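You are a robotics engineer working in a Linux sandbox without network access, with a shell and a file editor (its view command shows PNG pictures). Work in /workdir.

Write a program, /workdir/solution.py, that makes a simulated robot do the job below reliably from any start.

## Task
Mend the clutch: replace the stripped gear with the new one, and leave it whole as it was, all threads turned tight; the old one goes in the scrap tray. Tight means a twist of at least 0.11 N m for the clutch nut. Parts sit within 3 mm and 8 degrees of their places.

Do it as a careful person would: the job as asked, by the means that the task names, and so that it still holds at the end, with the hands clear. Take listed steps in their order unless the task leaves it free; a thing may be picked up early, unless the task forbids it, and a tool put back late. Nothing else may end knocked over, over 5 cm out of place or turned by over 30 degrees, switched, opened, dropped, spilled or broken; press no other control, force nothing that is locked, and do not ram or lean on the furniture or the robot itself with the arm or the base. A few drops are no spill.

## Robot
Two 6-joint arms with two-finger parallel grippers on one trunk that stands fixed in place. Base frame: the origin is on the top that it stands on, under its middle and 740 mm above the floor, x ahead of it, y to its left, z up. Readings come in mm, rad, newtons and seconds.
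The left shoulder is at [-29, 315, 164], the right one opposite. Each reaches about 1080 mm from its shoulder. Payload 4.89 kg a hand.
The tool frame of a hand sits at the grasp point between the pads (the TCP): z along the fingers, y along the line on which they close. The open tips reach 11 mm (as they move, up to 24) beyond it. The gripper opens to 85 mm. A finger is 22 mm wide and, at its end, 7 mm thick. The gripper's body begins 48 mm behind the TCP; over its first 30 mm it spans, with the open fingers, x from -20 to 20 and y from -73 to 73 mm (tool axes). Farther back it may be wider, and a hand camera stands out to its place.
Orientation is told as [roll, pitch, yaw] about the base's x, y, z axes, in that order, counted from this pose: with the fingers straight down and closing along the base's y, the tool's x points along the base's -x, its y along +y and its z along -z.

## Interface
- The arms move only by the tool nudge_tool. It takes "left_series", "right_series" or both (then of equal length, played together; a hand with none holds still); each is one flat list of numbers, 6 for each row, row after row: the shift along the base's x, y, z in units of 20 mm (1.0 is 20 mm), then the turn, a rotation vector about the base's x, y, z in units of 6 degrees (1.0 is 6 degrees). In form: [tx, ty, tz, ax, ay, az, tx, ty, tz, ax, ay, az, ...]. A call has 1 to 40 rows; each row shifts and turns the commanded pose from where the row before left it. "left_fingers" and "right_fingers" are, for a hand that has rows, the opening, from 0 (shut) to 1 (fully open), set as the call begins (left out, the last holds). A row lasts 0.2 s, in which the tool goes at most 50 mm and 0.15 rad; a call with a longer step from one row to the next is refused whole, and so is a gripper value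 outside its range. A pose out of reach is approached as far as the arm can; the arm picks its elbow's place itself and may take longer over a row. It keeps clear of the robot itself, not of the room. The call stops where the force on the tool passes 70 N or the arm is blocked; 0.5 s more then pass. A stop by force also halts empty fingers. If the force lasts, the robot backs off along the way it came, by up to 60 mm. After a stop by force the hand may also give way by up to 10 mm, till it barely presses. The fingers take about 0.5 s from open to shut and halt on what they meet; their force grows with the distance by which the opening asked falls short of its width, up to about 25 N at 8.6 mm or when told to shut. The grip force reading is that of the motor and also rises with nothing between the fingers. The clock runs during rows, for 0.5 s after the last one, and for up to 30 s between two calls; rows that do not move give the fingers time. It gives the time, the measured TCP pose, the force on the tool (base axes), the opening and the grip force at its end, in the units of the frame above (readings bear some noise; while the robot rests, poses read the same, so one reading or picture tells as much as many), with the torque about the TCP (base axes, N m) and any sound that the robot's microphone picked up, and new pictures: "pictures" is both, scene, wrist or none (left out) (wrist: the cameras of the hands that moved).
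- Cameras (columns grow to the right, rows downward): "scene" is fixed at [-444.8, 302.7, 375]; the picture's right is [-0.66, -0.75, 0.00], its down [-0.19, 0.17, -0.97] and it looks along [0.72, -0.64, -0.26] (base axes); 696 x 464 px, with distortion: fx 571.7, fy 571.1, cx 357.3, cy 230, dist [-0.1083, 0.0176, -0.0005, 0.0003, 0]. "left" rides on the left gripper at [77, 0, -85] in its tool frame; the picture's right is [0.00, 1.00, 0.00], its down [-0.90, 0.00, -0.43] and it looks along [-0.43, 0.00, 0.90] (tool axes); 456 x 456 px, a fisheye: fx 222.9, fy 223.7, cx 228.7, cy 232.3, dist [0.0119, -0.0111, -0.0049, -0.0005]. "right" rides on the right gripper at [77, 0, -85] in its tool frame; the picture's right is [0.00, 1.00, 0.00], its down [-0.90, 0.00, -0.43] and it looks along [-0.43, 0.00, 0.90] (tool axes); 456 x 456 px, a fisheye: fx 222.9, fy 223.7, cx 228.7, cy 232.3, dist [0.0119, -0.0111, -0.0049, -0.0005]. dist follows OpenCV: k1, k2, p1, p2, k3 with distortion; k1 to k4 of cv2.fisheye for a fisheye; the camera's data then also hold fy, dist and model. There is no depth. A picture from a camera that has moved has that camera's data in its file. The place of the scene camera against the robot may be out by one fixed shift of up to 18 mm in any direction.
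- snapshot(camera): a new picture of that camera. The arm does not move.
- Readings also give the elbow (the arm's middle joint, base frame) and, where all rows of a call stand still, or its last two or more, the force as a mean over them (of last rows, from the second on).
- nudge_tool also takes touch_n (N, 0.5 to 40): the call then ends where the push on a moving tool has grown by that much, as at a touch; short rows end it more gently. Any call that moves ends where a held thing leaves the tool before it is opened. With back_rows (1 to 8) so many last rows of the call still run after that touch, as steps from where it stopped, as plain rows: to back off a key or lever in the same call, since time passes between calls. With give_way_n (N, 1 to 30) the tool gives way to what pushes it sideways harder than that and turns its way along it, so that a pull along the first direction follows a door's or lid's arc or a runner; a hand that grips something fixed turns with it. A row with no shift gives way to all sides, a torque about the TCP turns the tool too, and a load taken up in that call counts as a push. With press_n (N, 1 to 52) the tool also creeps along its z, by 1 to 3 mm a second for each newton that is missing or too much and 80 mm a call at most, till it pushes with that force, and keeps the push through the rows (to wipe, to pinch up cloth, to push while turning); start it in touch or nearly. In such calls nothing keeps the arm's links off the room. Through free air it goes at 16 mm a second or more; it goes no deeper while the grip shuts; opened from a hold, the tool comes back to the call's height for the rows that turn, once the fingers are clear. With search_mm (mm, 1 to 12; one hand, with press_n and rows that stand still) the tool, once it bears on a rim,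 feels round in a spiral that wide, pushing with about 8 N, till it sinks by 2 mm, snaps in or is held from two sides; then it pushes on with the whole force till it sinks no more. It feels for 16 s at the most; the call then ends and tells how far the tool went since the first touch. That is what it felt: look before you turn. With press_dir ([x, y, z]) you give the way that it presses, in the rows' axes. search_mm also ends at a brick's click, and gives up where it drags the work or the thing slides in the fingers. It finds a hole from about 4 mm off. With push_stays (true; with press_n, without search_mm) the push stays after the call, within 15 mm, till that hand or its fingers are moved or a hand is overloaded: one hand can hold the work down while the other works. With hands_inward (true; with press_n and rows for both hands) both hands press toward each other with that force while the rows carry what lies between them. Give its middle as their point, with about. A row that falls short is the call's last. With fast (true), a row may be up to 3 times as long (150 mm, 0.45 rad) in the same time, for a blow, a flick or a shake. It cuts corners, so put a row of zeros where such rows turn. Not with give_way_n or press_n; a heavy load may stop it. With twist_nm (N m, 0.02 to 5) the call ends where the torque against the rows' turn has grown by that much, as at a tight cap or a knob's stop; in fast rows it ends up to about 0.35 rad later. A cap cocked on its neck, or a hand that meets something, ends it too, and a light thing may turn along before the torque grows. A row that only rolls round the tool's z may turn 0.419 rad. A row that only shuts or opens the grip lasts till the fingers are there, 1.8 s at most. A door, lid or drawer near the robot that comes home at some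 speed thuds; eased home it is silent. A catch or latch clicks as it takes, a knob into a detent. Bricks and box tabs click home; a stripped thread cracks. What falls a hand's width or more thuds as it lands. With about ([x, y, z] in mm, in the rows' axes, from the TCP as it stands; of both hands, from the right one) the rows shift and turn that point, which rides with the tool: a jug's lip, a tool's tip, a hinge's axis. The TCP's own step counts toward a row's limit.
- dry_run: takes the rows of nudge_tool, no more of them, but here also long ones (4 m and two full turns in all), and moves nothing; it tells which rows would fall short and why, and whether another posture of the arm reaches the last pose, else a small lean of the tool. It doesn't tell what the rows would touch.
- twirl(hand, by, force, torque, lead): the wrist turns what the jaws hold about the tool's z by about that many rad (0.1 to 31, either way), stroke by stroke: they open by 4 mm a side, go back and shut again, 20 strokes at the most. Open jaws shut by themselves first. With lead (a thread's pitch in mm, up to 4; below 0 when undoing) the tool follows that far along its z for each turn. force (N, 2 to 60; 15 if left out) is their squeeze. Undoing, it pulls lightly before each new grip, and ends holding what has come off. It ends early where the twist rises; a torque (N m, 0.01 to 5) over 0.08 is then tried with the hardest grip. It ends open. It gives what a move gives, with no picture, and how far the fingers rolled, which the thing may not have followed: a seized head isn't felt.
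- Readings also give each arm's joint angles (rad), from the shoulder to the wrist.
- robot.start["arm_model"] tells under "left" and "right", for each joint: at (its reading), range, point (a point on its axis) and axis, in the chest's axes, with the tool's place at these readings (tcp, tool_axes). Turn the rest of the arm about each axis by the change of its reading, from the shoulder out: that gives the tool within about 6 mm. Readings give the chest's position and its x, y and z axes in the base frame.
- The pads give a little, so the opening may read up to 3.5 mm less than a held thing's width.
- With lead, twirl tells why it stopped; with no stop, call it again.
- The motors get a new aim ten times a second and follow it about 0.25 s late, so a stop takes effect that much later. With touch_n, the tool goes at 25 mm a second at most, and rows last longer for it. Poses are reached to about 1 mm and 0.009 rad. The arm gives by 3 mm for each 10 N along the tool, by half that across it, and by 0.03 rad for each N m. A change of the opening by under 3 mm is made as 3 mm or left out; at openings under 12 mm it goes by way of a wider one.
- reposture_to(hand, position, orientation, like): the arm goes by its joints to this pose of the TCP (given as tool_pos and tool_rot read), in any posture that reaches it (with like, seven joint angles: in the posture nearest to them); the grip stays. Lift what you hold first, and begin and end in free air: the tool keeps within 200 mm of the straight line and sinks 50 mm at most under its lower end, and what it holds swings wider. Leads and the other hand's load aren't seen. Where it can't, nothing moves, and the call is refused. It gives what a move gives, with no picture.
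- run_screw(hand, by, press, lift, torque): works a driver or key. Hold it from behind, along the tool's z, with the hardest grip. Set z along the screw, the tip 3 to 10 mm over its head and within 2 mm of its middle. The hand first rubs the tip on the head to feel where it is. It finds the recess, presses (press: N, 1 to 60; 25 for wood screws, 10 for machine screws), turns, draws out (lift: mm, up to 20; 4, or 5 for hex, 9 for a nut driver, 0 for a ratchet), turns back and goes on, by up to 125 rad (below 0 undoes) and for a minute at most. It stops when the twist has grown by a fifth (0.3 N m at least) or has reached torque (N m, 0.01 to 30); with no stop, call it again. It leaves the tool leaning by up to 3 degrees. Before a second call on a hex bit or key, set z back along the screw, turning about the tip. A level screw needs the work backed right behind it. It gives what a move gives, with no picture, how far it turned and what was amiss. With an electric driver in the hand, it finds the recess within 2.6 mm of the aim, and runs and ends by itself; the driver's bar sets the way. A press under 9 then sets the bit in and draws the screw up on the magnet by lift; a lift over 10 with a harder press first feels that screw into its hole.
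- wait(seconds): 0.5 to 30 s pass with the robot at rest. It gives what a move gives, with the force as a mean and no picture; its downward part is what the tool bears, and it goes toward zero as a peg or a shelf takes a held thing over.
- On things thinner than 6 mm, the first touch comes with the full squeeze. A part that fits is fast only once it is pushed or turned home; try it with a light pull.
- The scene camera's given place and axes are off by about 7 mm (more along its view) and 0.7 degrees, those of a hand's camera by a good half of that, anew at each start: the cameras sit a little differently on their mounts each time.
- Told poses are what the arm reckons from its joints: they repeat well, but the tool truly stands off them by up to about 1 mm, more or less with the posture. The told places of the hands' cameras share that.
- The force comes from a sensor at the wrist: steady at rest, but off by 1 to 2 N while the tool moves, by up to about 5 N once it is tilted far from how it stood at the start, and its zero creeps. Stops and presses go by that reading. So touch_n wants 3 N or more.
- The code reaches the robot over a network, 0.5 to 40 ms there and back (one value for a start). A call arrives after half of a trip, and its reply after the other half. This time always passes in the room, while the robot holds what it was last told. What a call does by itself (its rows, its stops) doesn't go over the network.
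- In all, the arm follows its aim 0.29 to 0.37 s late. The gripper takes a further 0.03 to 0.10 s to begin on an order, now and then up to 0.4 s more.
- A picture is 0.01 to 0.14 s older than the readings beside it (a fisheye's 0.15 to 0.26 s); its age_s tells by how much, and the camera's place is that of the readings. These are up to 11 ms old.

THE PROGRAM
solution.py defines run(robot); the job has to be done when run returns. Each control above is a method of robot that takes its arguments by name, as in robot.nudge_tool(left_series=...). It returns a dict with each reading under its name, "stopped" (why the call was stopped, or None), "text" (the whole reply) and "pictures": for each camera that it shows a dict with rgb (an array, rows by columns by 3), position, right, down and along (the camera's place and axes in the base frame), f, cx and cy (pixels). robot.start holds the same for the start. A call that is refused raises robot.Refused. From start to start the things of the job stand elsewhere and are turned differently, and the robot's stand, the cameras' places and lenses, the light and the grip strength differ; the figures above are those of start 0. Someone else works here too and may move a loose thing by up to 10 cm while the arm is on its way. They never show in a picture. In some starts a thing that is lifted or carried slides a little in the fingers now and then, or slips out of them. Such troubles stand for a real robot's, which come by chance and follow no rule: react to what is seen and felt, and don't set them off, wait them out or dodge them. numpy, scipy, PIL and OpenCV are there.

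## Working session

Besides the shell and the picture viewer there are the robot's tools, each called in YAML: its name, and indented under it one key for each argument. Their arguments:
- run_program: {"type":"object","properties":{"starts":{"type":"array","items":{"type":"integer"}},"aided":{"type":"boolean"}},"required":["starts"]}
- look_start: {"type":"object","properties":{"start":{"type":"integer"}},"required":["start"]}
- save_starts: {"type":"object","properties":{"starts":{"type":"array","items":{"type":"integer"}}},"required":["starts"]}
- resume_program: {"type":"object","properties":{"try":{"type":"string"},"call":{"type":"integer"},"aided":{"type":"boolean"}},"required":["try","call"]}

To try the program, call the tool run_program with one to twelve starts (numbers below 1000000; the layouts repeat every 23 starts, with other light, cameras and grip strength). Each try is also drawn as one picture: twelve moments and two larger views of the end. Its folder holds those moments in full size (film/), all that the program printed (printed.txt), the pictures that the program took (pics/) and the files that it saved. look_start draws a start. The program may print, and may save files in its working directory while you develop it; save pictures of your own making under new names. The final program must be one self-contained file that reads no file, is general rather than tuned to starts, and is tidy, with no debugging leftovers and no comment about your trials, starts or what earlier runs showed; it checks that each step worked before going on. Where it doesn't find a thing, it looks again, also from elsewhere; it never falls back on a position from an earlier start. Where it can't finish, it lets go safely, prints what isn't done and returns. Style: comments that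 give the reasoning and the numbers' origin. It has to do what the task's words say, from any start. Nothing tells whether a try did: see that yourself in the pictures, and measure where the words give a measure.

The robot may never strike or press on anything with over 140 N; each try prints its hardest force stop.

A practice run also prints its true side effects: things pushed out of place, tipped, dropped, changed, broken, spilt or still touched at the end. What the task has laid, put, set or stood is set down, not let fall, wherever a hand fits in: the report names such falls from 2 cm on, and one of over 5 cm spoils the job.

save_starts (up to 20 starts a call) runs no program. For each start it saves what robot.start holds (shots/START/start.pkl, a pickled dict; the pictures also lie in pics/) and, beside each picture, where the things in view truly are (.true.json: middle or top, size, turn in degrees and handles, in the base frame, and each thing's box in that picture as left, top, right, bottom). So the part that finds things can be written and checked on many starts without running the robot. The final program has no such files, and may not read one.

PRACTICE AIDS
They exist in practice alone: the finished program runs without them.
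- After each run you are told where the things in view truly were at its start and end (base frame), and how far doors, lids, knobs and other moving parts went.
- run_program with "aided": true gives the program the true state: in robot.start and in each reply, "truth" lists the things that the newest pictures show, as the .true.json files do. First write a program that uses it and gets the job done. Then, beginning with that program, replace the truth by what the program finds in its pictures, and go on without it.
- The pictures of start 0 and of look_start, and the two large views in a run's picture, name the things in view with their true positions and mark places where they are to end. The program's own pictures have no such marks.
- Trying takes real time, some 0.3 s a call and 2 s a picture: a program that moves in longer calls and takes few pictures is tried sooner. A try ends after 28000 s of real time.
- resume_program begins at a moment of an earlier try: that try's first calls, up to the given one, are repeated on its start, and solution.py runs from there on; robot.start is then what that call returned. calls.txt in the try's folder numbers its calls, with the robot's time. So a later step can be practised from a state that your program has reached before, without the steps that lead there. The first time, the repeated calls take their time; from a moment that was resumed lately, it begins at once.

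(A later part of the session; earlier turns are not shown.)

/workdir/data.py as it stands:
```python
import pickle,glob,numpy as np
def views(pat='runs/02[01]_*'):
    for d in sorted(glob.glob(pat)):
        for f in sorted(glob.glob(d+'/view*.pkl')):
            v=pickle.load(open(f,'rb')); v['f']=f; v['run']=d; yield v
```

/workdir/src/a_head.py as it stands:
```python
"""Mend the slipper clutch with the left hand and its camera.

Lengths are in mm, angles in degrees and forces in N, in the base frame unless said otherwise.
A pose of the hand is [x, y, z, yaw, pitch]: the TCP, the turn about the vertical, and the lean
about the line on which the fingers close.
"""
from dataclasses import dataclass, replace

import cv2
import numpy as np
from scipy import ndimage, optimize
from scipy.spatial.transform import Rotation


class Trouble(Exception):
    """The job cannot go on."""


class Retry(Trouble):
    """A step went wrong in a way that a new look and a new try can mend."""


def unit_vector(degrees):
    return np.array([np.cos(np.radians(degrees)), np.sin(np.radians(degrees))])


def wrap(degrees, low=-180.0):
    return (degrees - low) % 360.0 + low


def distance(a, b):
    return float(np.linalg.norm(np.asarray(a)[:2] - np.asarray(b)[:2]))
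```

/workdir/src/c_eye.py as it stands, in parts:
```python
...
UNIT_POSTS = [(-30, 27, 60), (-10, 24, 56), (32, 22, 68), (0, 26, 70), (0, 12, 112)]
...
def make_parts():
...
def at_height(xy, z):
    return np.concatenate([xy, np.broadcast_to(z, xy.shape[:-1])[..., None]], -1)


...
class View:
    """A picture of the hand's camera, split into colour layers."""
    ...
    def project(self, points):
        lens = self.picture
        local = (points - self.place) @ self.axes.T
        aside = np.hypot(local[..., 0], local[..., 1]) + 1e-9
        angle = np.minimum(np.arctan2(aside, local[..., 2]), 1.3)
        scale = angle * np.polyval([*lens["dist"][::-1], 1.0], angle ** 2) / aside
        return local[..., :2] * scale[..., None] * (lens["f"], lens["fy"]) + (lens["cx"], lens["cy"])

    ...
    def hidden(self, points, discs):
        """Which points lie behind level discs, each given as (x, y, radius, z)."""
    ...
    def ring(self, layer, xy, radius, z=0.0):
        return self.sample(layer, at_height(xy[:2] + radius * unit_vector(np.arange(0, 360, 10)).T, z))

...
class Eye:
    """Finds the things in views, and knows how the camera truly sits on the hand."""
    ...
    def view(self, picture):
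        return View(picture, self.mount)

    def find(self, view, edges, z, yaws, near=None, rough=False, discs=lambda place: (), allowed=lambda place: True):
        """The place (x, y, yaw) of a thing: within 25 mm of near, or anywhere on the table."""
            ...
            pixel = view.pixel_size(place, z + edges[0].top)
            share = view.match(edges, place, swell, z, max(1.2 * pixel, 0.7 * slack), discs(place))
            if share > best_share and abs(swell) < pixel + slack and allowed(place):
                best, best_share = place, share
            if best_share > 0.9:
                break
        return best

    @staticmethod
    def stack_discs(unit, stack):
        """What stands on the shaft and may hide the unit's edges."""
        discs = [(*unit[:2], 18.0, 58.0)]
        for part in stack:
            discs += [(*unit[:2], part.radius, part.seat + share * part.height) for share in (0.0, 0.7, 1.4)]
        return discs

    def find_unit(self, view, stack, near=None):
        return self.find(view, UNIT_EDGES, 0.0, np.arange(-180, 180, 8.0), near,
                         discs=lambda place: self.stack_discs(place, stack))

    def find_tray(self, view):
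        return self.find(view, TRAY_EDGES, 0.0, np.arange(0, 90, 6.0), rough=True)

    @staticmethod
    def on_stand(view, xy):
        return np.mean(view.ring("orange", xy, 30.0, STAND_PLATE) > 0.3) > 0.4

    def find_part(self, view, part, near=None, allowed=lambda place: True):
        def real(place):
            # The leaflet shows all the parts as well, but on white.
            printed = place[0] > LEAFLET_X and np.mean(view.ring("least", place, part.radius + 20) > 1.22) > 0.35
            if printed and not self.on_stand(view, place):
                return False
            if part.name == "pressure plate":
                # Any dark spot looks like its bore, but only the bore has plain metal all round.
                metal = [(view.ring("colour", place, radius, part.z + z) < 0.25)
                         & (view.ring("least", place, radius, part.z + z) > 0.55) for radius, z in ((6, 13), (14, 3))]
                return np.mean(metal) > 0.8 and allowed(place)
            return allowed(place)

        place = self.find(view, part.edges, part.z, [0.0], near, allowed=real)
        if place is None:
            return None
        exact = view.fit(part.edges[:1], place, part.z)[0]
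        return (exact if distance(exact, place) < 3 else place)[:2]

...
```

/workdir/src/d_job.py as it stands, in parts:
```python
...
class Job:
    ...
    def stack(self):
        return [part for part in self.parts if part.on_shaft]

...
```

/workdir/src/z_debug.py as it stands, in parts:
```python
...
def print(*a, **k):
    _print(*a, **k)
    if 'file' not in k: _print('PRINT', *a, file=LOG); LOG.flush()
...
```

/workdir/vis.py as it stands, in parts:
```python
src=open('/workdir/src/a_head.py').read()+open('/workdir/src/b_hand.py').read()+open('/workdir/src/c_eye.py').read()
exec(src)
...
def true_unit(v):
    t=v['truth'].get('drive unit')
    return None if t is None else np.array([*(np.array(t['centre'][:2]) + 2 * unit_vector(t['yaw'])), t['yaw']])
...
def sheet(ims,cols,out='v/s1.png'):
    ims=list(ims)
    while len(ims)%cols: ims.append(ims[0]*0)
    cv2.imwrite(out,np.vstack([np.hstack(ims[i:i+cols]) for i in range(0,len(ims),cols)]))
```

View /workdir/runs/023_start0/film.png

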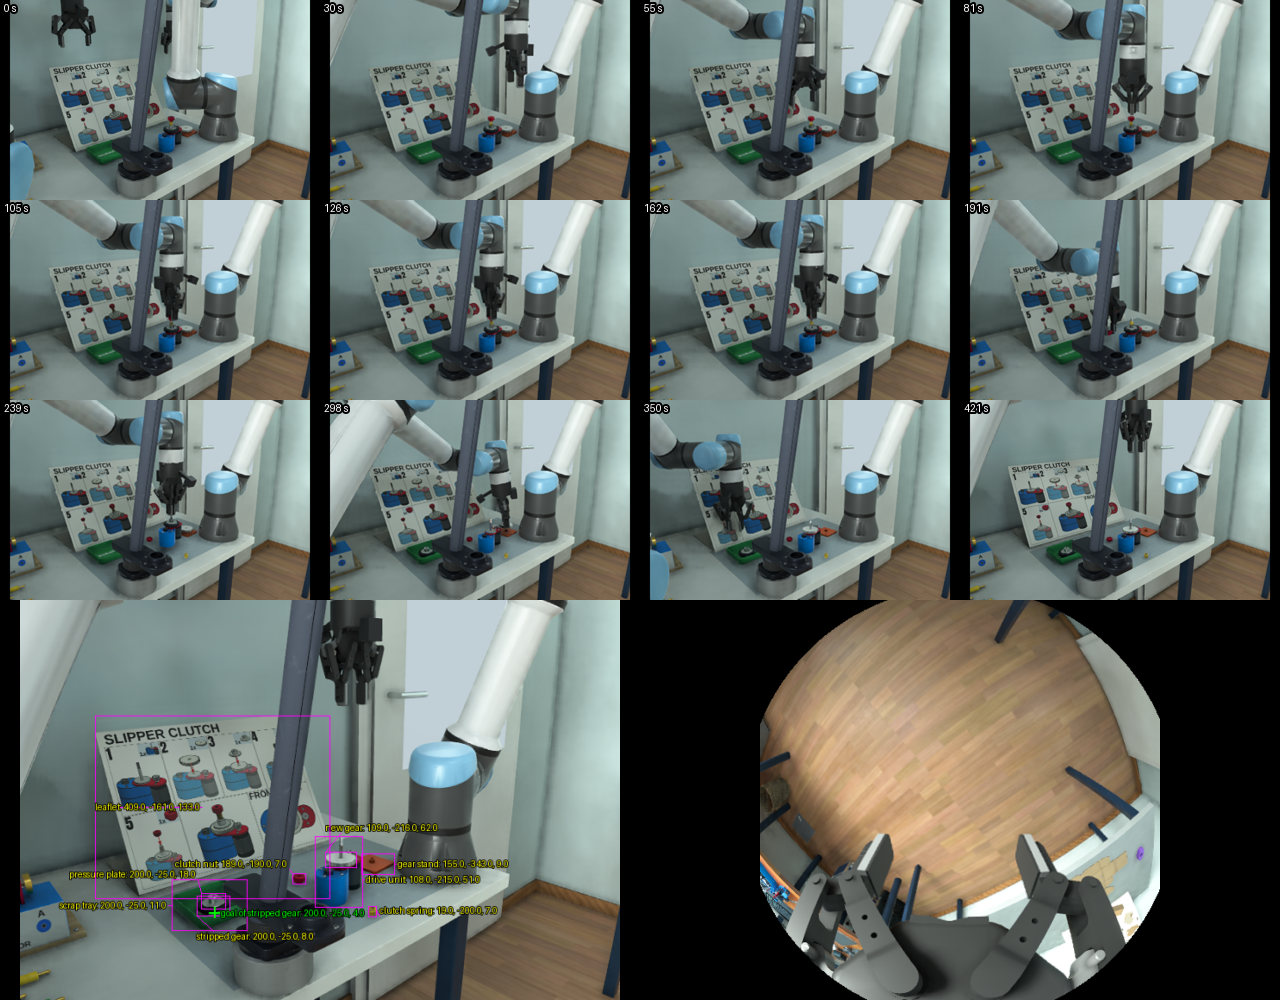

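```bash
cd /workdir && sed -n '140,172p' runs/023_start0/log.txt | cut -c1-250; echo ...; sed -n '228,250p' runs/023_start0/log.txt | cut -c1-250; echo; sed -n '140,156p' runs/023_start1/log.txt | cut -c1-250; tail -30 runs/023_start1/calls.txt | cut -c1-200 | head -12
```

```text
224.0 fingers<release<set_down<lay_aside 3 21.0  pos [19.7, -199.9, 26.7] aim [19.7, -199.9, 26.8, 4.8, -0.2] F [0.2, 0.5, 0.4] Tz 0.01 w 21.1 0.0 
225.5 go<set_down<lay_aside<take_off 4 None  pos [20.0, -199.5, 71.7] aim [19.7, -199.9, 71.8, 4.8, -0.2] F [0.4, 0.6, -0.8] Tz 0.0 w 21.1 0.0 
227.4 go<look_at<look_at_unit<take_from_shaft 6 None  pos [149.7, -221.3, 152.1] aim [149.2, -221.6, 152.0, 0.0, 0.0] F [0.3, 0.7, 0.1] Tz 0.0 w 21.1 0.0 
228.3 picture<view<_dbg_view<look_at 1 None  pos [149.4, -221.3, 152.2] aim [149.2, -221.6, 152.0, 0.0, 0.0] F [0.4, 0.8, -0.0] Tz 0.0 w 21.1 0.1 
   view 15 look_at_unit
   = find_unit [109.02, -221.5, -74.41]
229.7 go<take_from_shaft<take_off<persist 2 30  pos [109.7, -221.2, 114.6] aim [109.0, -221.5, 114.4, 0.0, 0.0] F [0.2, 0.4, 0.1] Tz 0.01 w 30.4 0.1 
231.6 go<feel_down<close_on<take_from_shaft 6 None {'touch_n': 3.0} pos [109.9, -221.6, 94.7] aim [109.0, -221.5, 94.4, 0.0, 0.0] F [0.7, 0.7, 0.1] Tz 0.02 w 30.4 0.2 
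232.9 weigh<close_on<take_from_shaft<take_off 3 None  pos [109.9, -221.6, 94.8] aim [109.0, -221.5, 94.4, 0.0, 0.0] F [0.7, 0.6, -0.0] Tz 0.01 w 30.4 0.1 
234.4 fingers<close_on<take_from_shaft<take_off 3 0  pos [109.9, -221.6, 94.9] aim [109.0, -221.5, 94.4, 0.0, 0.0] F [0.7, 0.8, 0.2] Tz 0.02 w 15.5 25.0 
235.6 go<take_from_shaft<take_off<persist 2 None  pos [109.7, -221.6, 96.9] aim [109.0, -221.5, 97.4, 0.0, 0.0] F [0.6, 0.8, -0.1] Tz 0.01 w 15.5 24.9 
236.9 weigh<take_from_shaft<take_off<persist 3 None  pos [109.7, -221.6, 96.9] aim [109.0, -221.5, 97.4, 0.0, 0.0] F [0.6, 0.6, -0.2] Tz 0.01 w 15.5 24.7 
239.4 go<rise<take_from_shaft<take_off 9 None  pos [109.5, -220.7, 136.6] aim [109.0, -221.5, 137.4, 0.0, 0.0] F [0.5, 0.6, -4.7] Tz 0.0 w 5.6 23.5 
      MOVED drive unit [108.0, -220.0, 51.0] -> [108.0, -219.0, 70.0] rel [1.8, 1.8, 45.9] -> [1.6, 2.0, 66.6] tilt 0 0 yaw -74.0 -74.0
      MOVED pressure plate [109.0, -222.0, 74.0] -> [109.0, -221.0, 91.0] rel [0.7, -0.3, 22.9] -> [0.6, -0.1, 45.6] tilt 0 0 yaw -74.0 -75.0
      MOVED stripped gear [108.0, -222.0, 62.0] -> [108.0, -221.0, 81.0] rel [1.8, -0.2, 34.9] -> [1.6, -0.0, 55.6] tilt 0 0 yaw -74.0 -74.0
PRINT the part slipped out of the fingers; trying again
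240.9 fingers<recover<persist<run 3 15.6  pos [109.5, -220.7, 136.6] aim [109.0, -221.5, 137.4, 0.0, 0.0] F [0.3, 0.9, -1.1] Tz 0.0 w 16.0 0.0 
      MOVED drive unit [108.0, -219.0, 70.0] -> [107.0, -215.0, 51.0] rel [1.6, 2.0, 66.6] -> [2.6, 6.1, 85.6] tilt 0 0 yaw -74.0 -75.0
      MOVED pressure plate [109.0, -221.0, 91.0] -> [108.0, -218.0, 72.0] rel [0.6, -0.1, 45.6] -> [1.6, 3.0, 64.6] tilt 0 0 yaw -75.0 -77.0
      MOVED stripped gear [108.0, -221.0, 81.0] -> [108.0, -217.0, 62.0] rel [1.6, -0.0, 55.6] -> [1.6, 4.1, 74.6] tilt 0 0 yaw -74.0 -75.0
241.8 go<rise<recover<persist 1 None  pos [109.6, -220.7, 151.4] aim [109.0, -221.5, 152.0, 0.0, 0.0] F [0.5, 1.4, 0.4] Tz -0.01 w 16.0 0.1 
243.9 go<survey<find_things<recover 7 None  pos [200.3, -180.0, 329.6] aim [200.0, -180.0, 330.0, 0.0, 0.0] F [0.4, 0.3, -0.5] Tz -0.03 w 16.0 0.0 
244.8 picture<view<_dbg_view<survey 1 None  pos [200.2, -180.1, 329.5] aim [200.0, -180.0, 330.0, 0.0, 0.0] F [0.2, 0.4, -0.5] Tz -0.02 w 16.0 0.0 
   view 16 survey
   = find_unit [107.55, -215.83, -74.99]
   = find_tray [200.22, -24.18, -0.24]
247.5 go<survey<find_things<recover 1 None  pos [200.2, -180.1, 329.5] aim [200.0, -180.0, 330.0, 0.0, 0.0] F [0.2, 0.4, -0.5] Tz -0.01 w 16.0 0.0 
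248.4 picture<view<_dbg_view<survey 1 None  pos [200.2, -180.1, 329.5] aim [200.0, -180.0, 330.0, 0.0, 0.0] F [0.2, 0.4, -0.5] Tz -0.01 w 16.0 0.0 
   view 17 survey
   = find_unit [107.65, -215.89, -74.88]
   = find_tray [200.21, -24.16, -0.12]
   = find_part pressure plate [288.68, -35.56]
...
335.5 go<feel_down<mount<put_on 12 None {'touch_n': 3.0} pos [107.9, -217.0, 121.3] aim [107.9, -217.0, 121.3, -74.6, 0.1] F [0.8, 0.2, 0.0] Tz 0.02 w 49.1 25.4 ['stopped in row 12 (left hand): the force on the tool changed by as much as was asked; t
337.2 mount<put_on<persist<run 5 None {'press_n': 6.0, 'give_way_n': 1.0} pos [108.7, -216.5, 110.4] aim [108.7, -216.5, 110.4, -74.6, 0.1] F [0.3, 0.4, 0.2] Tz 0.01 w 49.1 24.8 
340.5 go<feel_down<mount<put_on 13 None {'touch_n': 3.0} pos [108.6, -216.9, 84.2] aim [108.7, -216.5, 84.6, -74.6, 0.1] F [0.3, 0.5, 0.2] Tz 0.01 w 49.1 24.8 
342.3 go<feel_down<mount<put_on 9 None {'touch_n': 3.0} pos [108.5, -216.6, 80.5] aim [108.5, -216.6, 80.5, -74.6, -0.3] F [0.3, 0.6, 0.5] Tz 0.01 w 49.1 24.4 ['stopped in row 6 (left hand): the force on the tool changed by as much as was asked; the 
343.6 fingers<release<mount<put_on 3 52.6  pos [108.5, -216.6, 80.4] aim [108.5, -216.6, 80.5, -74.6, -0.3] F [0.4, 0.7, 0.3] Tz 0.01 w 53.2 0.1 
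345.1 fingers<release<mount<put_on 3 59.0  pos [108.5, -216.6, 80.4] aim [108.5, -216.6, 80.5, -74.6, -0.3] F [0.4, 0.8, 0.3] Tz 0.0 w 59.2 0.2 
346.8 go<rise<mount<put_on 5 None  pos [108.5, -216.9, 151.9] aim [108.5, -216.6, 152.0, -74.6, -0.3] F [0.5, 0.1, -0.5] Tz -0.01 w 59.2 0.1 
349.6 go<take_from_table<put_on<persist 9 30  pos [288.3, -35.6, 75.9] aim [288.3, -35.6, 75.9, -40.1, 0.1] F [-1.7, 0.3, 3.4] Tz 0.02 w 30.0 0.1 
      MOVED leaflet [382.0, -156.0, 133.0] -> [385.0, -157.0, 133.0] rel [-13.8, 279.8, 19.5] -> [-152.1, -30.6, -57.4] tilt 0 0 yaw -87.0 -87.0
350.5 picture<view<_dbg_view<take_from_table 1 None  pos [288.1, -35.5, 75.5] aim [288.3, -35.6, 75.9, -40.1, 0.1] F [-1.5, 0.1, 2.9] Tz 0.01 w 30.0 0.1 
   view 23 take_from_table
   = find_part pressure plate [294.9, -42.47]
353.0 go<take_from_table<put_on<persist 8 30  pos [294.6, -42.3, 74.8] aim [294.9, -42.5, 74.4, -70.0, 0.0] F [-2.8, 0.4, 5.0] Tz 0.03 w 30.0 0.0 
      MOVED leaflet [385.0, -157.0, 133.0] -> [391.0, -158.0, 133.0] rel [-152.3, -30.5, -57.8] -> [-141.5, 51.1, -58.6] tilt 0 0 yaw -87.0 -88.0
353.9 picture<view<_dbg_view<take_from_table 1 None  pos [294.6, -42.2, 74.3] aim [294.9, -42.5, 74.4, -70.0, 0.0] F [-2.7, 0.4, 4.9] Tz 0.02 w 30.0 0.1 
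   view 24 take_from_table
   = find_part pressure plate [300.37, -24.87]
355.7 go<take_from_table<put_on<persist 5 30  pos [300.2, -24.6, 74.2] aim [300.4, -24.9, 74.4, -70.0, 0.0] F [-1.9, 1.0, 4.4] Tz 0.04 w 30.0 0.1 
      MOVED leaflet [391.0, -158.0, 133.0] -> [396.0, -159.0, 133.0] rel [-141.7, 51.2, -58.7] -> [-158.9, 44.0, -59.2] tilt 0 0 yaw -88.0 -89.0
356.6 picture<view<_dbg_view<take_from_table 1 None  pos [300.2, -24.7, 74.0] aim [300.4, -24.9, 74.4, -70.0, 0.0] F [-2.2, 1.0, 3.9] Tz 0.04 w 30.0 0.0 
   view 25 take_from_table
   = find_part pressure plate None
360.0 go<survey<find_things<take_from_table 13 None  pos [200.3, -179.6, 328.8] aim [200.0, -180.0, 330.0, 0.0, 0.0] F [0.3, 0.5, -0.2] Tz 0.0 w 30.0 0.1 

214.9 fingers<release<set_down<lay_aside 3 21.0  pos [69.6, -129.9, 26.1] aim [69.6, -129.8, 26.1, -40.2, 0.0] F [0.2, -0.0, 0.4] Tz 0.02 w 21.1 0.1 
216.1 go<set_down<lay_aside<take_off 3 None  pos [69.4, -129.4, 71.4] aim [69.6, -129.8, 71.1, -40.2, 0.0] F [0.2, -1.0, 0.7] Tz 0.0 w 21.1 0.1 
218.3 go<look_at<look_at_unit<take_from_shaft 7 None  pos [167.5, -234.7, 151.9] aim [167.7, -234.9, 152.0, -40.0, 0.0] F [-0.2, -0.2, 0.9] Tz 0.01 w 21.1 0.0 
219.1 picture<view<_dbg_view<look_at 1 None  pos [167.5, -234.6, 151.8] aim [167.7, -234.9, 152.0, -40.0, 0.0] F [-0.2, -0.2, 0.8] Tz 0.02 w 21.1 0.1 
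   view 15 look_at_unit
   = find_unit [137.04, -209.19, -84.92]
220.4 go<take_from_shaft<take_off<persist 2 30  pos [137.0, -208.9, 114.5] aim [137.0, -209.2, 114.4, -40.0, 0.0] F [0.0, 0.0, 0.8] Tz 0.04 w 30.1 0.1 
222.3 go<feel_down<close_on<take_from_shaft 6 None {'touch_n': 3.0} pos [136.9, -209.2, 95.1] aim [137.0, -209.2, 94.4, -40.0, 0.0] F [0.4, -0.4, 1.1] Tz 0.02 w 30.1 0.2 
223.5 weigh<close_on<take_from_shaft<take_off 3 None  pos [136.9, -209.2, 95.1] aim [137.0, -209.2, 94.4, -40.0, 0.0] F [0.2, -0.5, 1.3] Tz 0.03 w 30.1 0.0 
224.9 fingers<close_on<take_from_shaft<take_off 3 0  pos [136.9, -209.2, 95.3] aim [137.0, -209.2, 94.4, -40.0, 0.0] F [0.0, -0.6, 1.5] Tz 0.01 w 15.7 33.9 
225.9 go<take_from_shaft<take_off<persist 2 None  pos [136.7, -209.3, 97.5] aim [137.0, -209.2, 97.4, -40.0, 0.0] F [0.0, -0.5, 0.7] Tz 0.0 w 15.7 34.3 
227.2 weigh<take_from_shaft<take_off<persist 3 None  pos [136.7, -209.3, 97.5] aim [137.0, -209.2, 97.4, -40.0, 0.0] F [-0.0, -0.6, 0.7] Tz 0.01 w 15.7 33.7 
229.6 go<rise<take_from_shaft<take_off 9 None  pos [136.5, -208.7, 137.6] aim [137.0, -209.2, 137.4, -40.0, 0.0] F [0.5, -0.7, 0.4] Tz 0.0 w 15.7 33.4 
PRINT the arm reaches none of the poses that would do; trying again
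232.1 go<rise<recover<persist 3 None  pos [136.7, -208.8, 152.1] aim [137.0, -209.2, 152.0, -40.0, 0.0] F [-0.4, -0.7, 0.4] Tz -0.01 w 15.7 33.7 
PRINT the arm reaches none of the poses that would do; trying again
PRINT the arm reaches none of the poses that would do; trying again
567 241.5 s dry_run
568 241.6 s dry_run
569 241.6 s dry_run
570 241.6 s dry_run
571 241.6 s dry_run
572 241.7 s dry_run
573 241.7 s dry_run
574 241.7 s dry_run
575 241.8 s dry_run
576 241.8 s dry_run
577 241.8 s dry_run
578 241.8 s dry_run
```

```bash
cd /workdir && sed -n '249,256p' runs/023_start30/log.txt | cut -c1-330; cat > plate.py <<'E'
from vis import *
ims=[]
def crop(v,xy,z,text):
    w=View(v['pic'],v['mount']); G=np.stack(np.meshgrid(np.arange(-32,32,.4),np.arange(-32,32,.4),indexing='ij'),-1)+xy[:2]
    px=w.project(at_height(G,z)).astype(np.float32); im=cv2.remap(v['pic']['rgb'],px[...,0],px[...,1],cv2.INTER_CUBIC)[:,:,::-1].copy()
    cv2.putText(im,text,(3,12),0,.4,(0,255,255),1); return im
for v in views('runs/023_*'):
    t=v['truth'].get('pressure plate')
    if t and t['centre'][2]<10 and v['held'] is None and (v['who'] in('survey',) or distance(t['centre'],v['p'])<25):
        ims.append(crop(v,np.array(t['centre']),3.,v['f'][14:-4].replace('/view',' ')))
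for v in views('runs/021_*'):
    t=v['truth'].get('pressure plate')
    if t and t['centre'][2]<10 and v['held'] is None and (v['p'][2]>250 or distance(t['centre'],v['p'])<25):
        ims.append(crop(v,np.array(t['centre']),3.,v['f'][14:-4].replace('/view',' ')))
ims=ims[:29]
for n,xy in((17,(288.68,-35.56)),(23,(294.9,-42.47)),(24,(300.37,-24.87))):
    ims.append(crop(pickle.load(open(f'runs/023_start0/view{n:03d}.pkl','rb')),np.array(xy),13.,'false'))
sheet(ims,8)
E
python plate.py
```

```text
366.0 weigh<close_on<take_from_table<put_on 3 None  pos [199.6, -250.0, 26.6] aim [199.3, -250.2, 26.4, -115.0, 0.0] F [1.1, 0.7, 0.1] Tz 0.02 w 25.6 0.1 
367.8 fingers<close_on<take_from_table<put_on 3 0  pos [199.7, -250.0, 26.6] aim [199.3, -250.2, 26.4, -115.0, 0.0] F [1.1, 0.7, 0.1] Tz 0.02 w 11.2 41.2 
369.3 go<rise<take_from_table<put_on 4 None  pos [199.8, -250.1, 41.7] aim [199.3, -250.2, 41.4, -115.0, 0.0] F [0.5, 0.2, -0.9] Tz 0.02 w 11.2 40.9 
370.8 go<look_at<look_at_unit<mount 9 None  pos [199.5, -249.6, 149.9] aim [199.5, -249.6, 149.9, -115.0, -0.1] F [0.1, 0.1, -0.3] Tz 0.01 w 0.0 33.1 ['stopped in row 6 (left hand): the held thing left the tool; the commanded pose is now the measured one']
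      MOVED clutch spring [200.0, -249.0, 22.0] -> [200.0, -249.0, 7.0] rel [1.1, -0.2, 19.7] -> [1.0, 0.2, 142.9] tilt 0 0 yaw -165.0 -170.0
PRINT the part slipped out of the fingers; trying again
372.2 fingers<recover<persist<run 3 10.0  pos [199.5, -249.6, 150.1] aim [199.5, -249.6, 149.9, -115.0, -0.1] F [0.2, 0.0, -0.4] Tz 0.01 w 9.9 0.0 
376.4 go<survey<find_things<recover 18 None  pos [199.4, -180.5, 329.9] aim [200.0, -180.0, 330.0, 0.0, 0.0] F [0.7, 0.7, -0.4] Tz 0.01 w 9.9 0.1 Traceback (most recent call last):
  File "/workdir/plate.py", line 14, in <module>
    ims.append(crop(v,np.array(t['centre']),3.,v['f'][14:-4].replace('/view',' ')))
               ~~~~^^^^^^^^^^^^^^^^^^^^^^^^^^^^^^^^^^^^^^^^^^^^^^^^^^^^^^^^^^^^^^^
  File "/workdir/plate.py", line 4, in crop
    w=View(v['pic'],v['mount']); G=np.stack(np.meshgrid(np.arange(-32,32,.4),np.arange(-32,32,.4),indexing='ij'),-1)+xy[:2]
                    ~^^^^^^^^^
KeyError: 'mount'
```

View /workdir/v/s1.png

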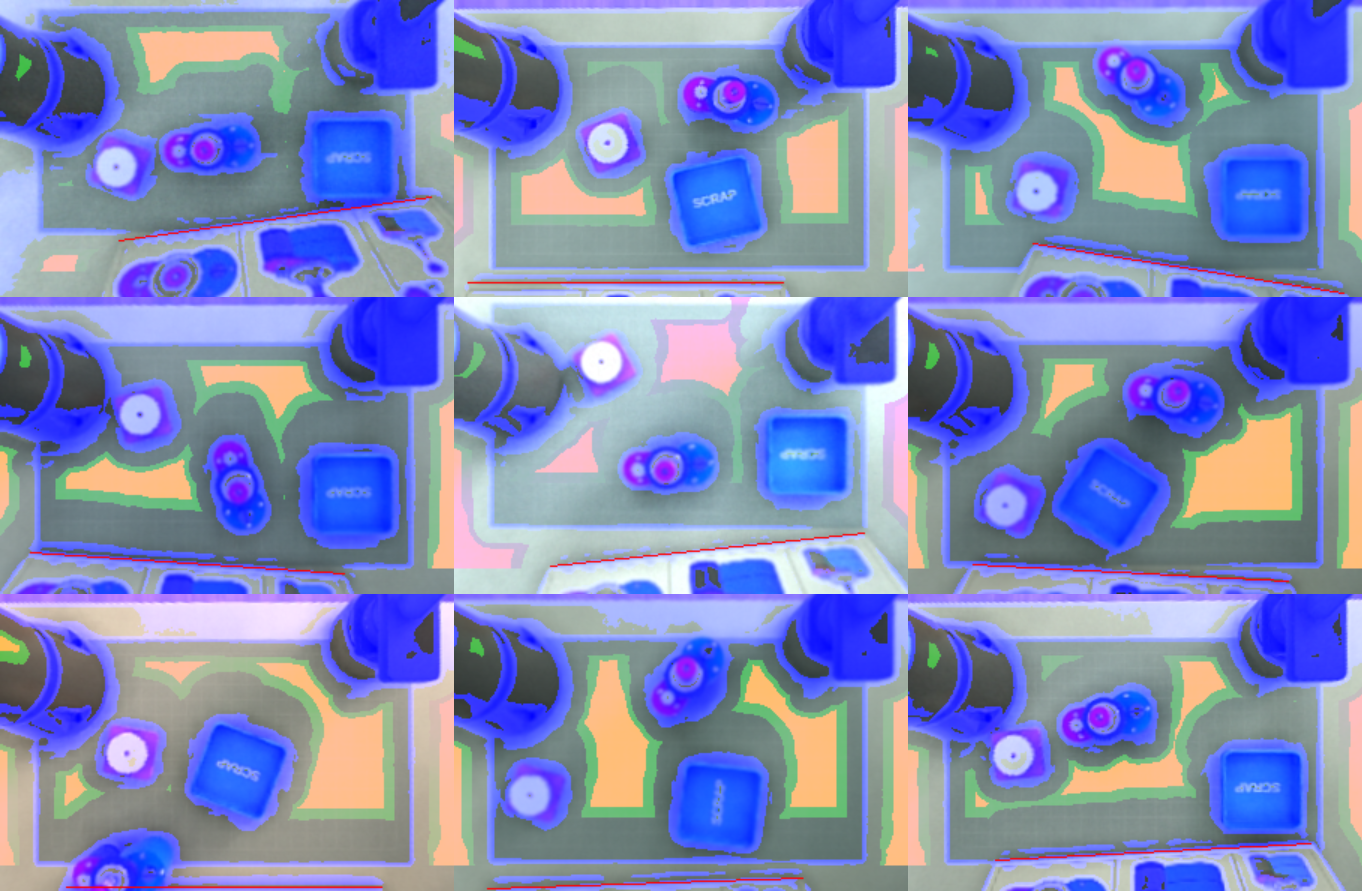

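```bash
cd /workdir && sed -i "s/w=View(v\['pic'\],v\['mount'\])/w=View(v['pic'],M.get(v.get('run'),v.get('mount')))/; s/^ims=\[\]/ims=[]; M=pickle.load(open('mounts2.pkl','rb'))/" plate.py && python plate.py && echo ok
```

```text
ok
```

View /workdir/v/s1.png

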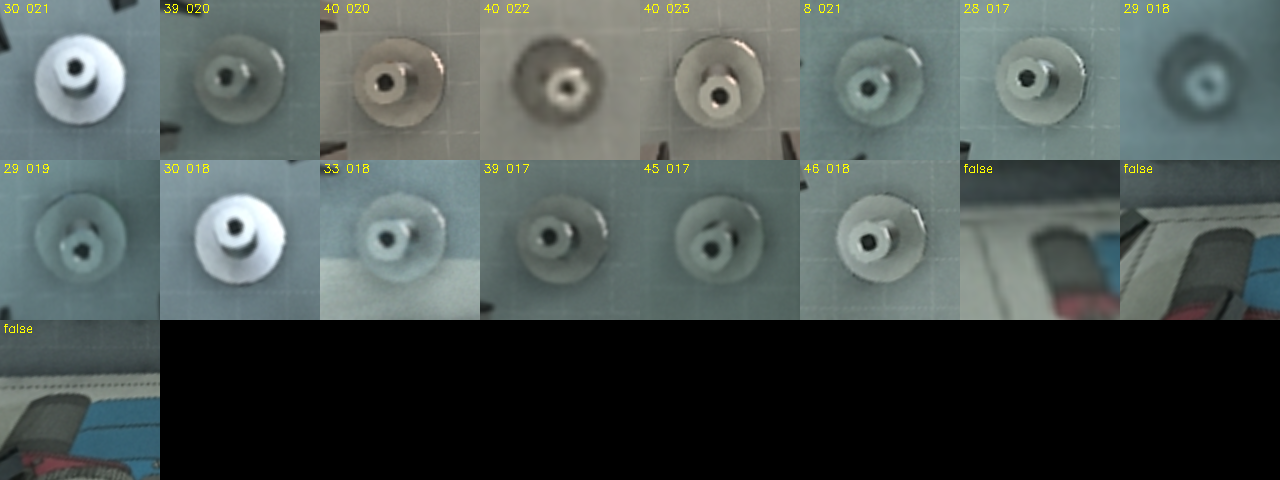

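```bash
cd /workdir && cat > fp.py <<'E'
from vis import *
import sys
M=pickle.load(open('mounts2.pkl','rb'))
ROBOT_POSTS = [(0.0, 0.0, 60.0, 100.0), (60.0, -420.0, 100.0, 100.0)]
def stats(w,xy,z=0):
    c=w.ring('least',xy,0.8,z+13).mean(); hub=w.ring('least',xy,5.8,z+13)
    rr=np.arange(14,22.1,1.); prof=np.array([w.ring('least',xy,r,z+3) for r in rr])
    a=np.radians(np.arange(0,360,10))
    rough=np.abs(np.diff(prof,axis=0)); 
    return np.round([np.percentile(hub,10)-c, np.median(hub), np.percentile(rough[2:6].sum(0),25), np.median(rough[2:6].sum(0))/np.median(rough[[0,1,6,7]].sum(0))],2)
names=sys.argv[1].split(',')
for pat in sys.argv[2:]:
  last={}
  for v in views(pat):
    if v['p'][2]<200 and v['who']!='take_from_table': continue
    w=View(v['pic'],M.get(v['run'],v.get('mount'))); eye=Eye(); eye.calibrated=True
    if v['run'] not in M and not np.any(v['mount']): continue
    T=last.setdefault(v['run'],{}); T.update(v['truth']); u=true_unit(dict(truth=T))
    parts=make_parts()
    for p in parts:
        if not any(n in p.name for n in names): continue
        t=T.get(p.name); low=t is not None and t['centre'][2]<20
        if low: p.z=13. if t['centre'][2]>14 and p.name=='new gear' else 4. if p.name=='stripped gear' else 0.
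        posts=np.array(ROBOT_POSTS+[(*(u[:2]+a*unit_vector(u[2])),r,top) for a,r,top in UNIT_POSTS]+[(*T[q.name]['centre'][:2],q.radius,T[q.name]['centre'][2]+q.height/2) for q in parts if q is not p and q.name in T and T[q.name]['centre'][2]<20])
        def free(place): return np.all(np.linalg.norm(posts[:, :2] - place[:2], axis=1) > posts[:, 2]) and not w.hidden(at_height(place[None, :2], p.z + p.height), posts)[0]
        f=eye.find_part(w,p,None,lambda pl: free(pl) and (t is None or distance(pl,t['centre'])>12))
        tag=v['f'][5:-4]
        if f is not None: print('FALSE',p.name,tag,round(v['p'][2]),f.round(),stats(w,f) if 'plate' in p.name else '')
        if low and (v['p'][2]>200 or distance(t['centre'],v['p'])<30) and p.name in v['truth']:
            f=eye.find_part(w,p,None,free)
            ok=f is not None and distance(f,t['centre'])<4
            if not ok or 'plate' in p.name: print('true ' if ok else 'MISS ',p.name,tag,round(v['p'][2]),f if f is None else f.round(),stats(w,f) if ok else t['centre'])
E
time python fp.py plate 'runs/021_*' 'runs/023_*' | sort | cut -c1-110 | awk '{k=$1; n[k]++; if(n[k]<=32)print}END{for(k in n)print k,n[k]}'
```

```text
FALSE pressure plate 021_start28/view001 330 [ 332. -136.] [0.01 0.98 0.01 0.75]
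FALSE pressure plate 021_start28/view002 220 [ 332. -134.] [0.03 0.76 0.02 0.57]
FALSE pressure plate 021_start28/view007 220 [310. -83.] [0.08 0.88 0.02 0.65]
FALSE pressure plate 021_start28/view015 78 [ 180. -325.] [0.01 0.86 0.01 0.61]
FALSE pressure plate 021_start28/view019 72 [ 109. -201.] [0.09 0.97 0.02 1.21]
FALSE pressure plate 021_start28/view021 72 [147.  -1.] [0.08 1.03 0.01 0.71]
FALSE pressure plate 021_start28/view025 330 [ 330. -123.] [0.03 0.73 0.02 0.86]
FALSE pressure plate 021_start29/view002 220 [ 208. -340.] [0.2  0.86 0.03 0.86]
FALSE pressure plate 021_start29/view004 220 [ 210. -341.] [0.15 0.95 0.02 0.77]
FALSE pressure plate 021_start29/view007 220 [ 262. -285.] [0.02 0.85 0.02 1.06]
FALSE pressure plate 021_start29/view014 330 [ 152. -138.] [0.11 0.77 0.02 1.12]
FALSE pressure plate 021_start29/view015 79 [ 211. -182.] [0.16 0.99 0.02 0.81]
FALSE pressure plate 021_start29/view017 74 [ 238. -199.] [0.14 1.09 0.01 1.1 ]
FALSE pressure plate 021_start29/view019 74 [ 327. -301.] [-0.13  0.91  0.01  1.17]
FALSE pressure plate 021_start29/view021 72 [ 164. -169.] [0.1  0.92 0.01 0.8 ]
FALSE pressure plate 021_start29/view023 71 [ 143. -248.] [0.03 1.   0.01 1.12]
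FALSE pressure plate 021_start30/view001 330 [ 317. -103.] [0.03 0.75 0.02 0.68]
FALSE pressure plate 021_start30/view002 221 [129.  84.] [0.04 0.7  0.01 0.58]
FALSE pressure plate 021_start30/view004 220 [ 237. -429.] [0.06 0.7  0.01 0.89]
FALSE pressure plate 021_start30/view007 220 [144.  84.] [0.04 0.63 0.01 0.99]
FALSE pressure plate 021_start30/view014 330 [ 317. -101.] [0.04 0.74 0.02 0.59]
FALSE pressure plate 021_start30/view015 80 [ 162. -334.] [0.02 0.78 0.02 1.12]
FALSE pressure plate 021_start30/view016 68 [ 254. -305.] [0.11 0.83 0.01 0.88]
FALSE pressure plate 021_start30/view018 75 [  51. -164.] [0.06 1.15 0.02 0.74]
FALSE pressure plate 021_start30/view022 71 [ 199. -270.] [0.03 0.88 0.02 1.01]
FALSE pressure plate 021_start33/view002 220 [84. 81.] [-0.02  0.68  0.01  0.94]
FALSE pressure plate 021_start33/view007 220 [118.  61.] [0.01 0.62 0.01 0.76]
FALSE pressure plate 021_start33/view014 331 [  42. -316.] [-0.01  0.67  0.01  0.85]
FALSE pressure plate 021_start33/view015 79 [ 162. -449.] [0.02 0.8  0.01 0.7 ]
FALSE pressure plate 021_start33/view018 74 [ 214. -162.] [0.13 0.88 0.02 0.76]
FALSE pressure plate 021_start33/view020 71 [  79. -219.] [0.24 1.24 0.02 0.79]
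FALSE pressure plate 021_start33/view022 71 [ 243. -256.] [0.15 0.88 0.02 1.41]
MISS  pressure plate 021_start39/view014 331 [ 227. -382.] [150.0, 0.0, 7.0]
MISS  pressure plate 021_start45/view014 330 [ 222. -408.] [199.0, -250.0, 7.0]
MISS  pressure plate 023_start0/view026 329 [309. -32.] [200.0, -25.0, 18.0]
MISS  pressure plate 023_start0/view030 329 [325. -32.] [200.0, -25.0, 18.0]
MISS  pressure plate 023_start0/view039 329 None [200.0, -25.0, 18.0]
MISS  pressure plate 023_start0/view040 329 None [200.0, -25.0, 18.0]
MISS  pressure plate 023_start0/view041 300 [ 307. -203.] [200.0, -25.0, 18.0]
true  pressure plate 021_start28/view014 330 [221.  -0.] [0.49 0.96 0.2  2.61]
true  pressure plate 021_start28/view017 74 [221.  -0.] [0.72 1.04 0.14 3.02]
true  pressure plate 021_start29/view014 330 [ 221. -169.] [0.16 0.97 0.17 2.04]
true  pressure plate 021_start29/view018 329 [ 235. -114.] [0.14 0.96 0.09 1.75]
true  pressure plate 021_start29/view019 74 [ 235. -114.] [0.69 1.   0.1  2.39]
true  pressure plate 021_start30/view014 330 [  61. -180.] [0.47 1.34 0.04 1.3 ]
true  pressure plate 021_start30/view018 75 [  60. -179.] [1.53 1.98 0.64 7.53]
true  pressure plate 021_start33/view014 331 [ 241. -141.] [0.26 1.08 0.08 1.93]
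true  pressure plate 021_start33/view018 74 [ 240. -140.] [0.86 1.23 0.1  1.93]
true  pressure plate 021_start39/view017 75 [149.   1.] [0.74 1.09 0.08 1.86]
true  pressure plate 021_start45/view017 74 [ 199. -250.] [0.89 1.29 0.23 3.42]
true  pressure plate 021_start46/view014 330 [ 230. -258.] [0.15 1.05 0.17 1.96]
true  pressure plate 021_start46/view018 75 [ 230. -260.] [0.94 1.3  0.26 4.09]
true  pressure plate 023_start30/view021 74 [  60. -180.] [1.57 1.97 0.63 8.58]
true  pressure plate 023_start39/view020 75 [149.  -1.] [0.66 1.12 0.09 2.07]
true  pressure plate 023_start40/view020 74 [220. -60.] [0.78 1.08 0.12 2.4 ]
true  pressure plate 023_start40/view022 330 [220. -60.] [0.48 1.12 0.17 2.04]
true  pressure plate 023_start40/view023 74 [221. -60.] [0.95 1.27 0.19 2.49]
true  pressure plate 023_start8/view021 75 [151. -61.] [0.76 1.21 0.13 1.99]
MISS 7
FALSE 89
true 19
real	0m10.998s
user	0m10.988s
sys	0m0.259s
```

```bash
cd /workdir && python - <<'E'
s=open('src/c_eye.py').read()
old=s[s.index('            if part.name == "pressure plate":'):s.index('            return allowed(place)\n\n        place = self.find(view, part.edges')]
new='''            if part.name == "pressure plate" and not self.like_plate(view, place, part.z):
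                return False
'''
s=s.replace(old,new)
s=s.replace('''    def find_part(self, view''','''    @staticmethod
    def like_plate(view, xy, z):
        """Any dark spot looks like the plate's bore, but only the bore has a plain hub and a rim all round."""
        bore = np.percentile(view.ring("least", xy, 5.8, z + 13), 10) - view.ring("least", xy, 1.0, z + 13).min()
        across = [view.ring("least", xy, radius, z + 3) for radius in range(16, 21)]
        rim = np.percentile(np.abs(np.diff(across, axis=0)).sum(axis=0), 25)
        # Seen from afar, a plate has at least twice these contrasts, and other marks at most half.
        return bore > 0.08 and rim > 0.03 and bore * rim > 0.008 and np.mean(view.ring("colour", xy, 14, z + 3) < 0.25) > 0.8

    def find_part(self, view''')
open('src/c_eye.py','w').write(s)
E
time python fp.py plate,nut,spring,gear 'runs/021_*' 'runs/023_*' | sort | cut -c1-110 | grep -v ^true| awk '{k=$1 $2 $3; n[k]++; if(n[k]<=12)print}END{for(k in n)print k,n[k]}'
```

```text
FALSE clutch nut 021_start29/view014 330 [ 349. -302.] 
FALSE clutch nut 021_start29/view018 329 [ 349. -303.] 
FALSE clutch nut 021_start29/view027 331 [ 349. -303.] 
FALSE clutch nut 021_start30/view001 330 [ 348. -395.] 
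FALSE clutch nut 021_start30/view004 220 [ 342. -413.] 
FALSE clutch nut 021_start30/view014 330 [ 349. -394.] 
FALSE clutch nut 021_start30/view026 330 [ 348. -395.] 
FALSE clutch nut 023_start1/view009 329 [ 328. -299.] 
FALSE clutch nut 023_start30/view009 329 [ 350. -444.] 
FALSE clutch nut 023_start30/view024 330 [ 337. -389.] 
FALSE clutch nut 023_start30/view025 330 [ 337. -389.] 
FALSE clutch nut 023_start30/view036 330 [ 349. -445.] 
FALSE clutch spring 021_start29/view014 330 [ 150. -139.] 
FALSE clutch spring 021_start29/view017 74 [ 332. -363.] 
FALSE clutch spring 021_start45/view014 330 [ 130. -159.] 
FALSE clutch spring 021_start46/view014 330 [ 159. -130.] 
FALSE clutch spring 023_start0/view041 300 [ 336. -279.] 
FALSE clutch spring 023_start1/view009 329 [ 321. -278.] 
FALSE clutch spring 023_start30/view024 330 [ 340. -362.] 
FALSE clutch spring 023_start30/view036 330 [ 331. -412.] 
FALSE clutch spring 023_start8/view009 328 [288. 111.] 
FALSE clutch spring 023_start8/view031 330 [245. 113.] 
FALSE stripped gear 021_start30/view001 330 [ 333. -252.] 
FALSE stripped gear 021_start30/view014 330 [ 333. -252.] 
FALSE stripped gear 021_start30/view015 80 [ 346. -253.] 
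FALSE stripped gear 021_start30/view026 330 [ 331. -251.] 
FALSE stripped gear 021_start39/view001 330 [ 347. -200.] 
FALSE stripped gear 021_start39/view025 331 [ 345. -200.] 
FALSE stripped gear 021_start46/view001 331 [ 320. -165.] 
FALSE stripped gear 021_start46/view026 330 [ 318. -166.] 
FALSE stripped gear 023_start0/view009 329 [ 321. -167.] 
FALSE stripped gear 023_start0/view016 330 [ 321. -167.] 
FALSE stripped gear 023_start0/view017 330 [ 321. -167.] 
FALSE stripped gear 023_start0/view026 329 [ 333. -165.] 
MISS  new gear 021_start39/view007 220 None [216.0, -352.0, 17.0]
MISS  new gear 021_start45/view007 219 None [208.0, -378.0, 17.0]
MISS  pressure plate 023_start0/view026 329 None [200.0, -25.0, 18.0]
MISS  pressure plate 023_start0/view030 329 None [200.0, -25.0, 18.0]
MISS  pressure plate 023_start0/view039 329 None [200.0, -25.0, 18.0]
MISS  pressure plate 023_start0/view040 329 None [200.0, -25.0, 18.0]
MISS  pressure plate 023_start0/view041 300 None [200.0, -25.0, 18.0]
MISS  stripped gear 023_start0/view026 329 [ 333. -165.] [200.0, -25.0, 8.0]
MISS  stripped gear 023_start0/view030 329 [ 345. -165.] [200.0, -25.0, 8.0]
MISS  stripped gear 023_start0/view039 329 [ 347. -165.] [200.0, -25.0, 8.0]
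MISS  stripped gear 023_start0/view040 329 [ 346. -170.] [200.0, -25.0, 8.0]
MISS  stripped gear 023_start0/view041 300 None [200.0, -25.0, 8.0]
MISSstrippedgear 5
MISSnewgear 2
FALSEstrippedgear 20
MISSpressureplate 5
FALSEclutchspring 10
FALSEclutchnut 14
real	0m47.849s
user	0m47.293s
sys	0m0.803s
```

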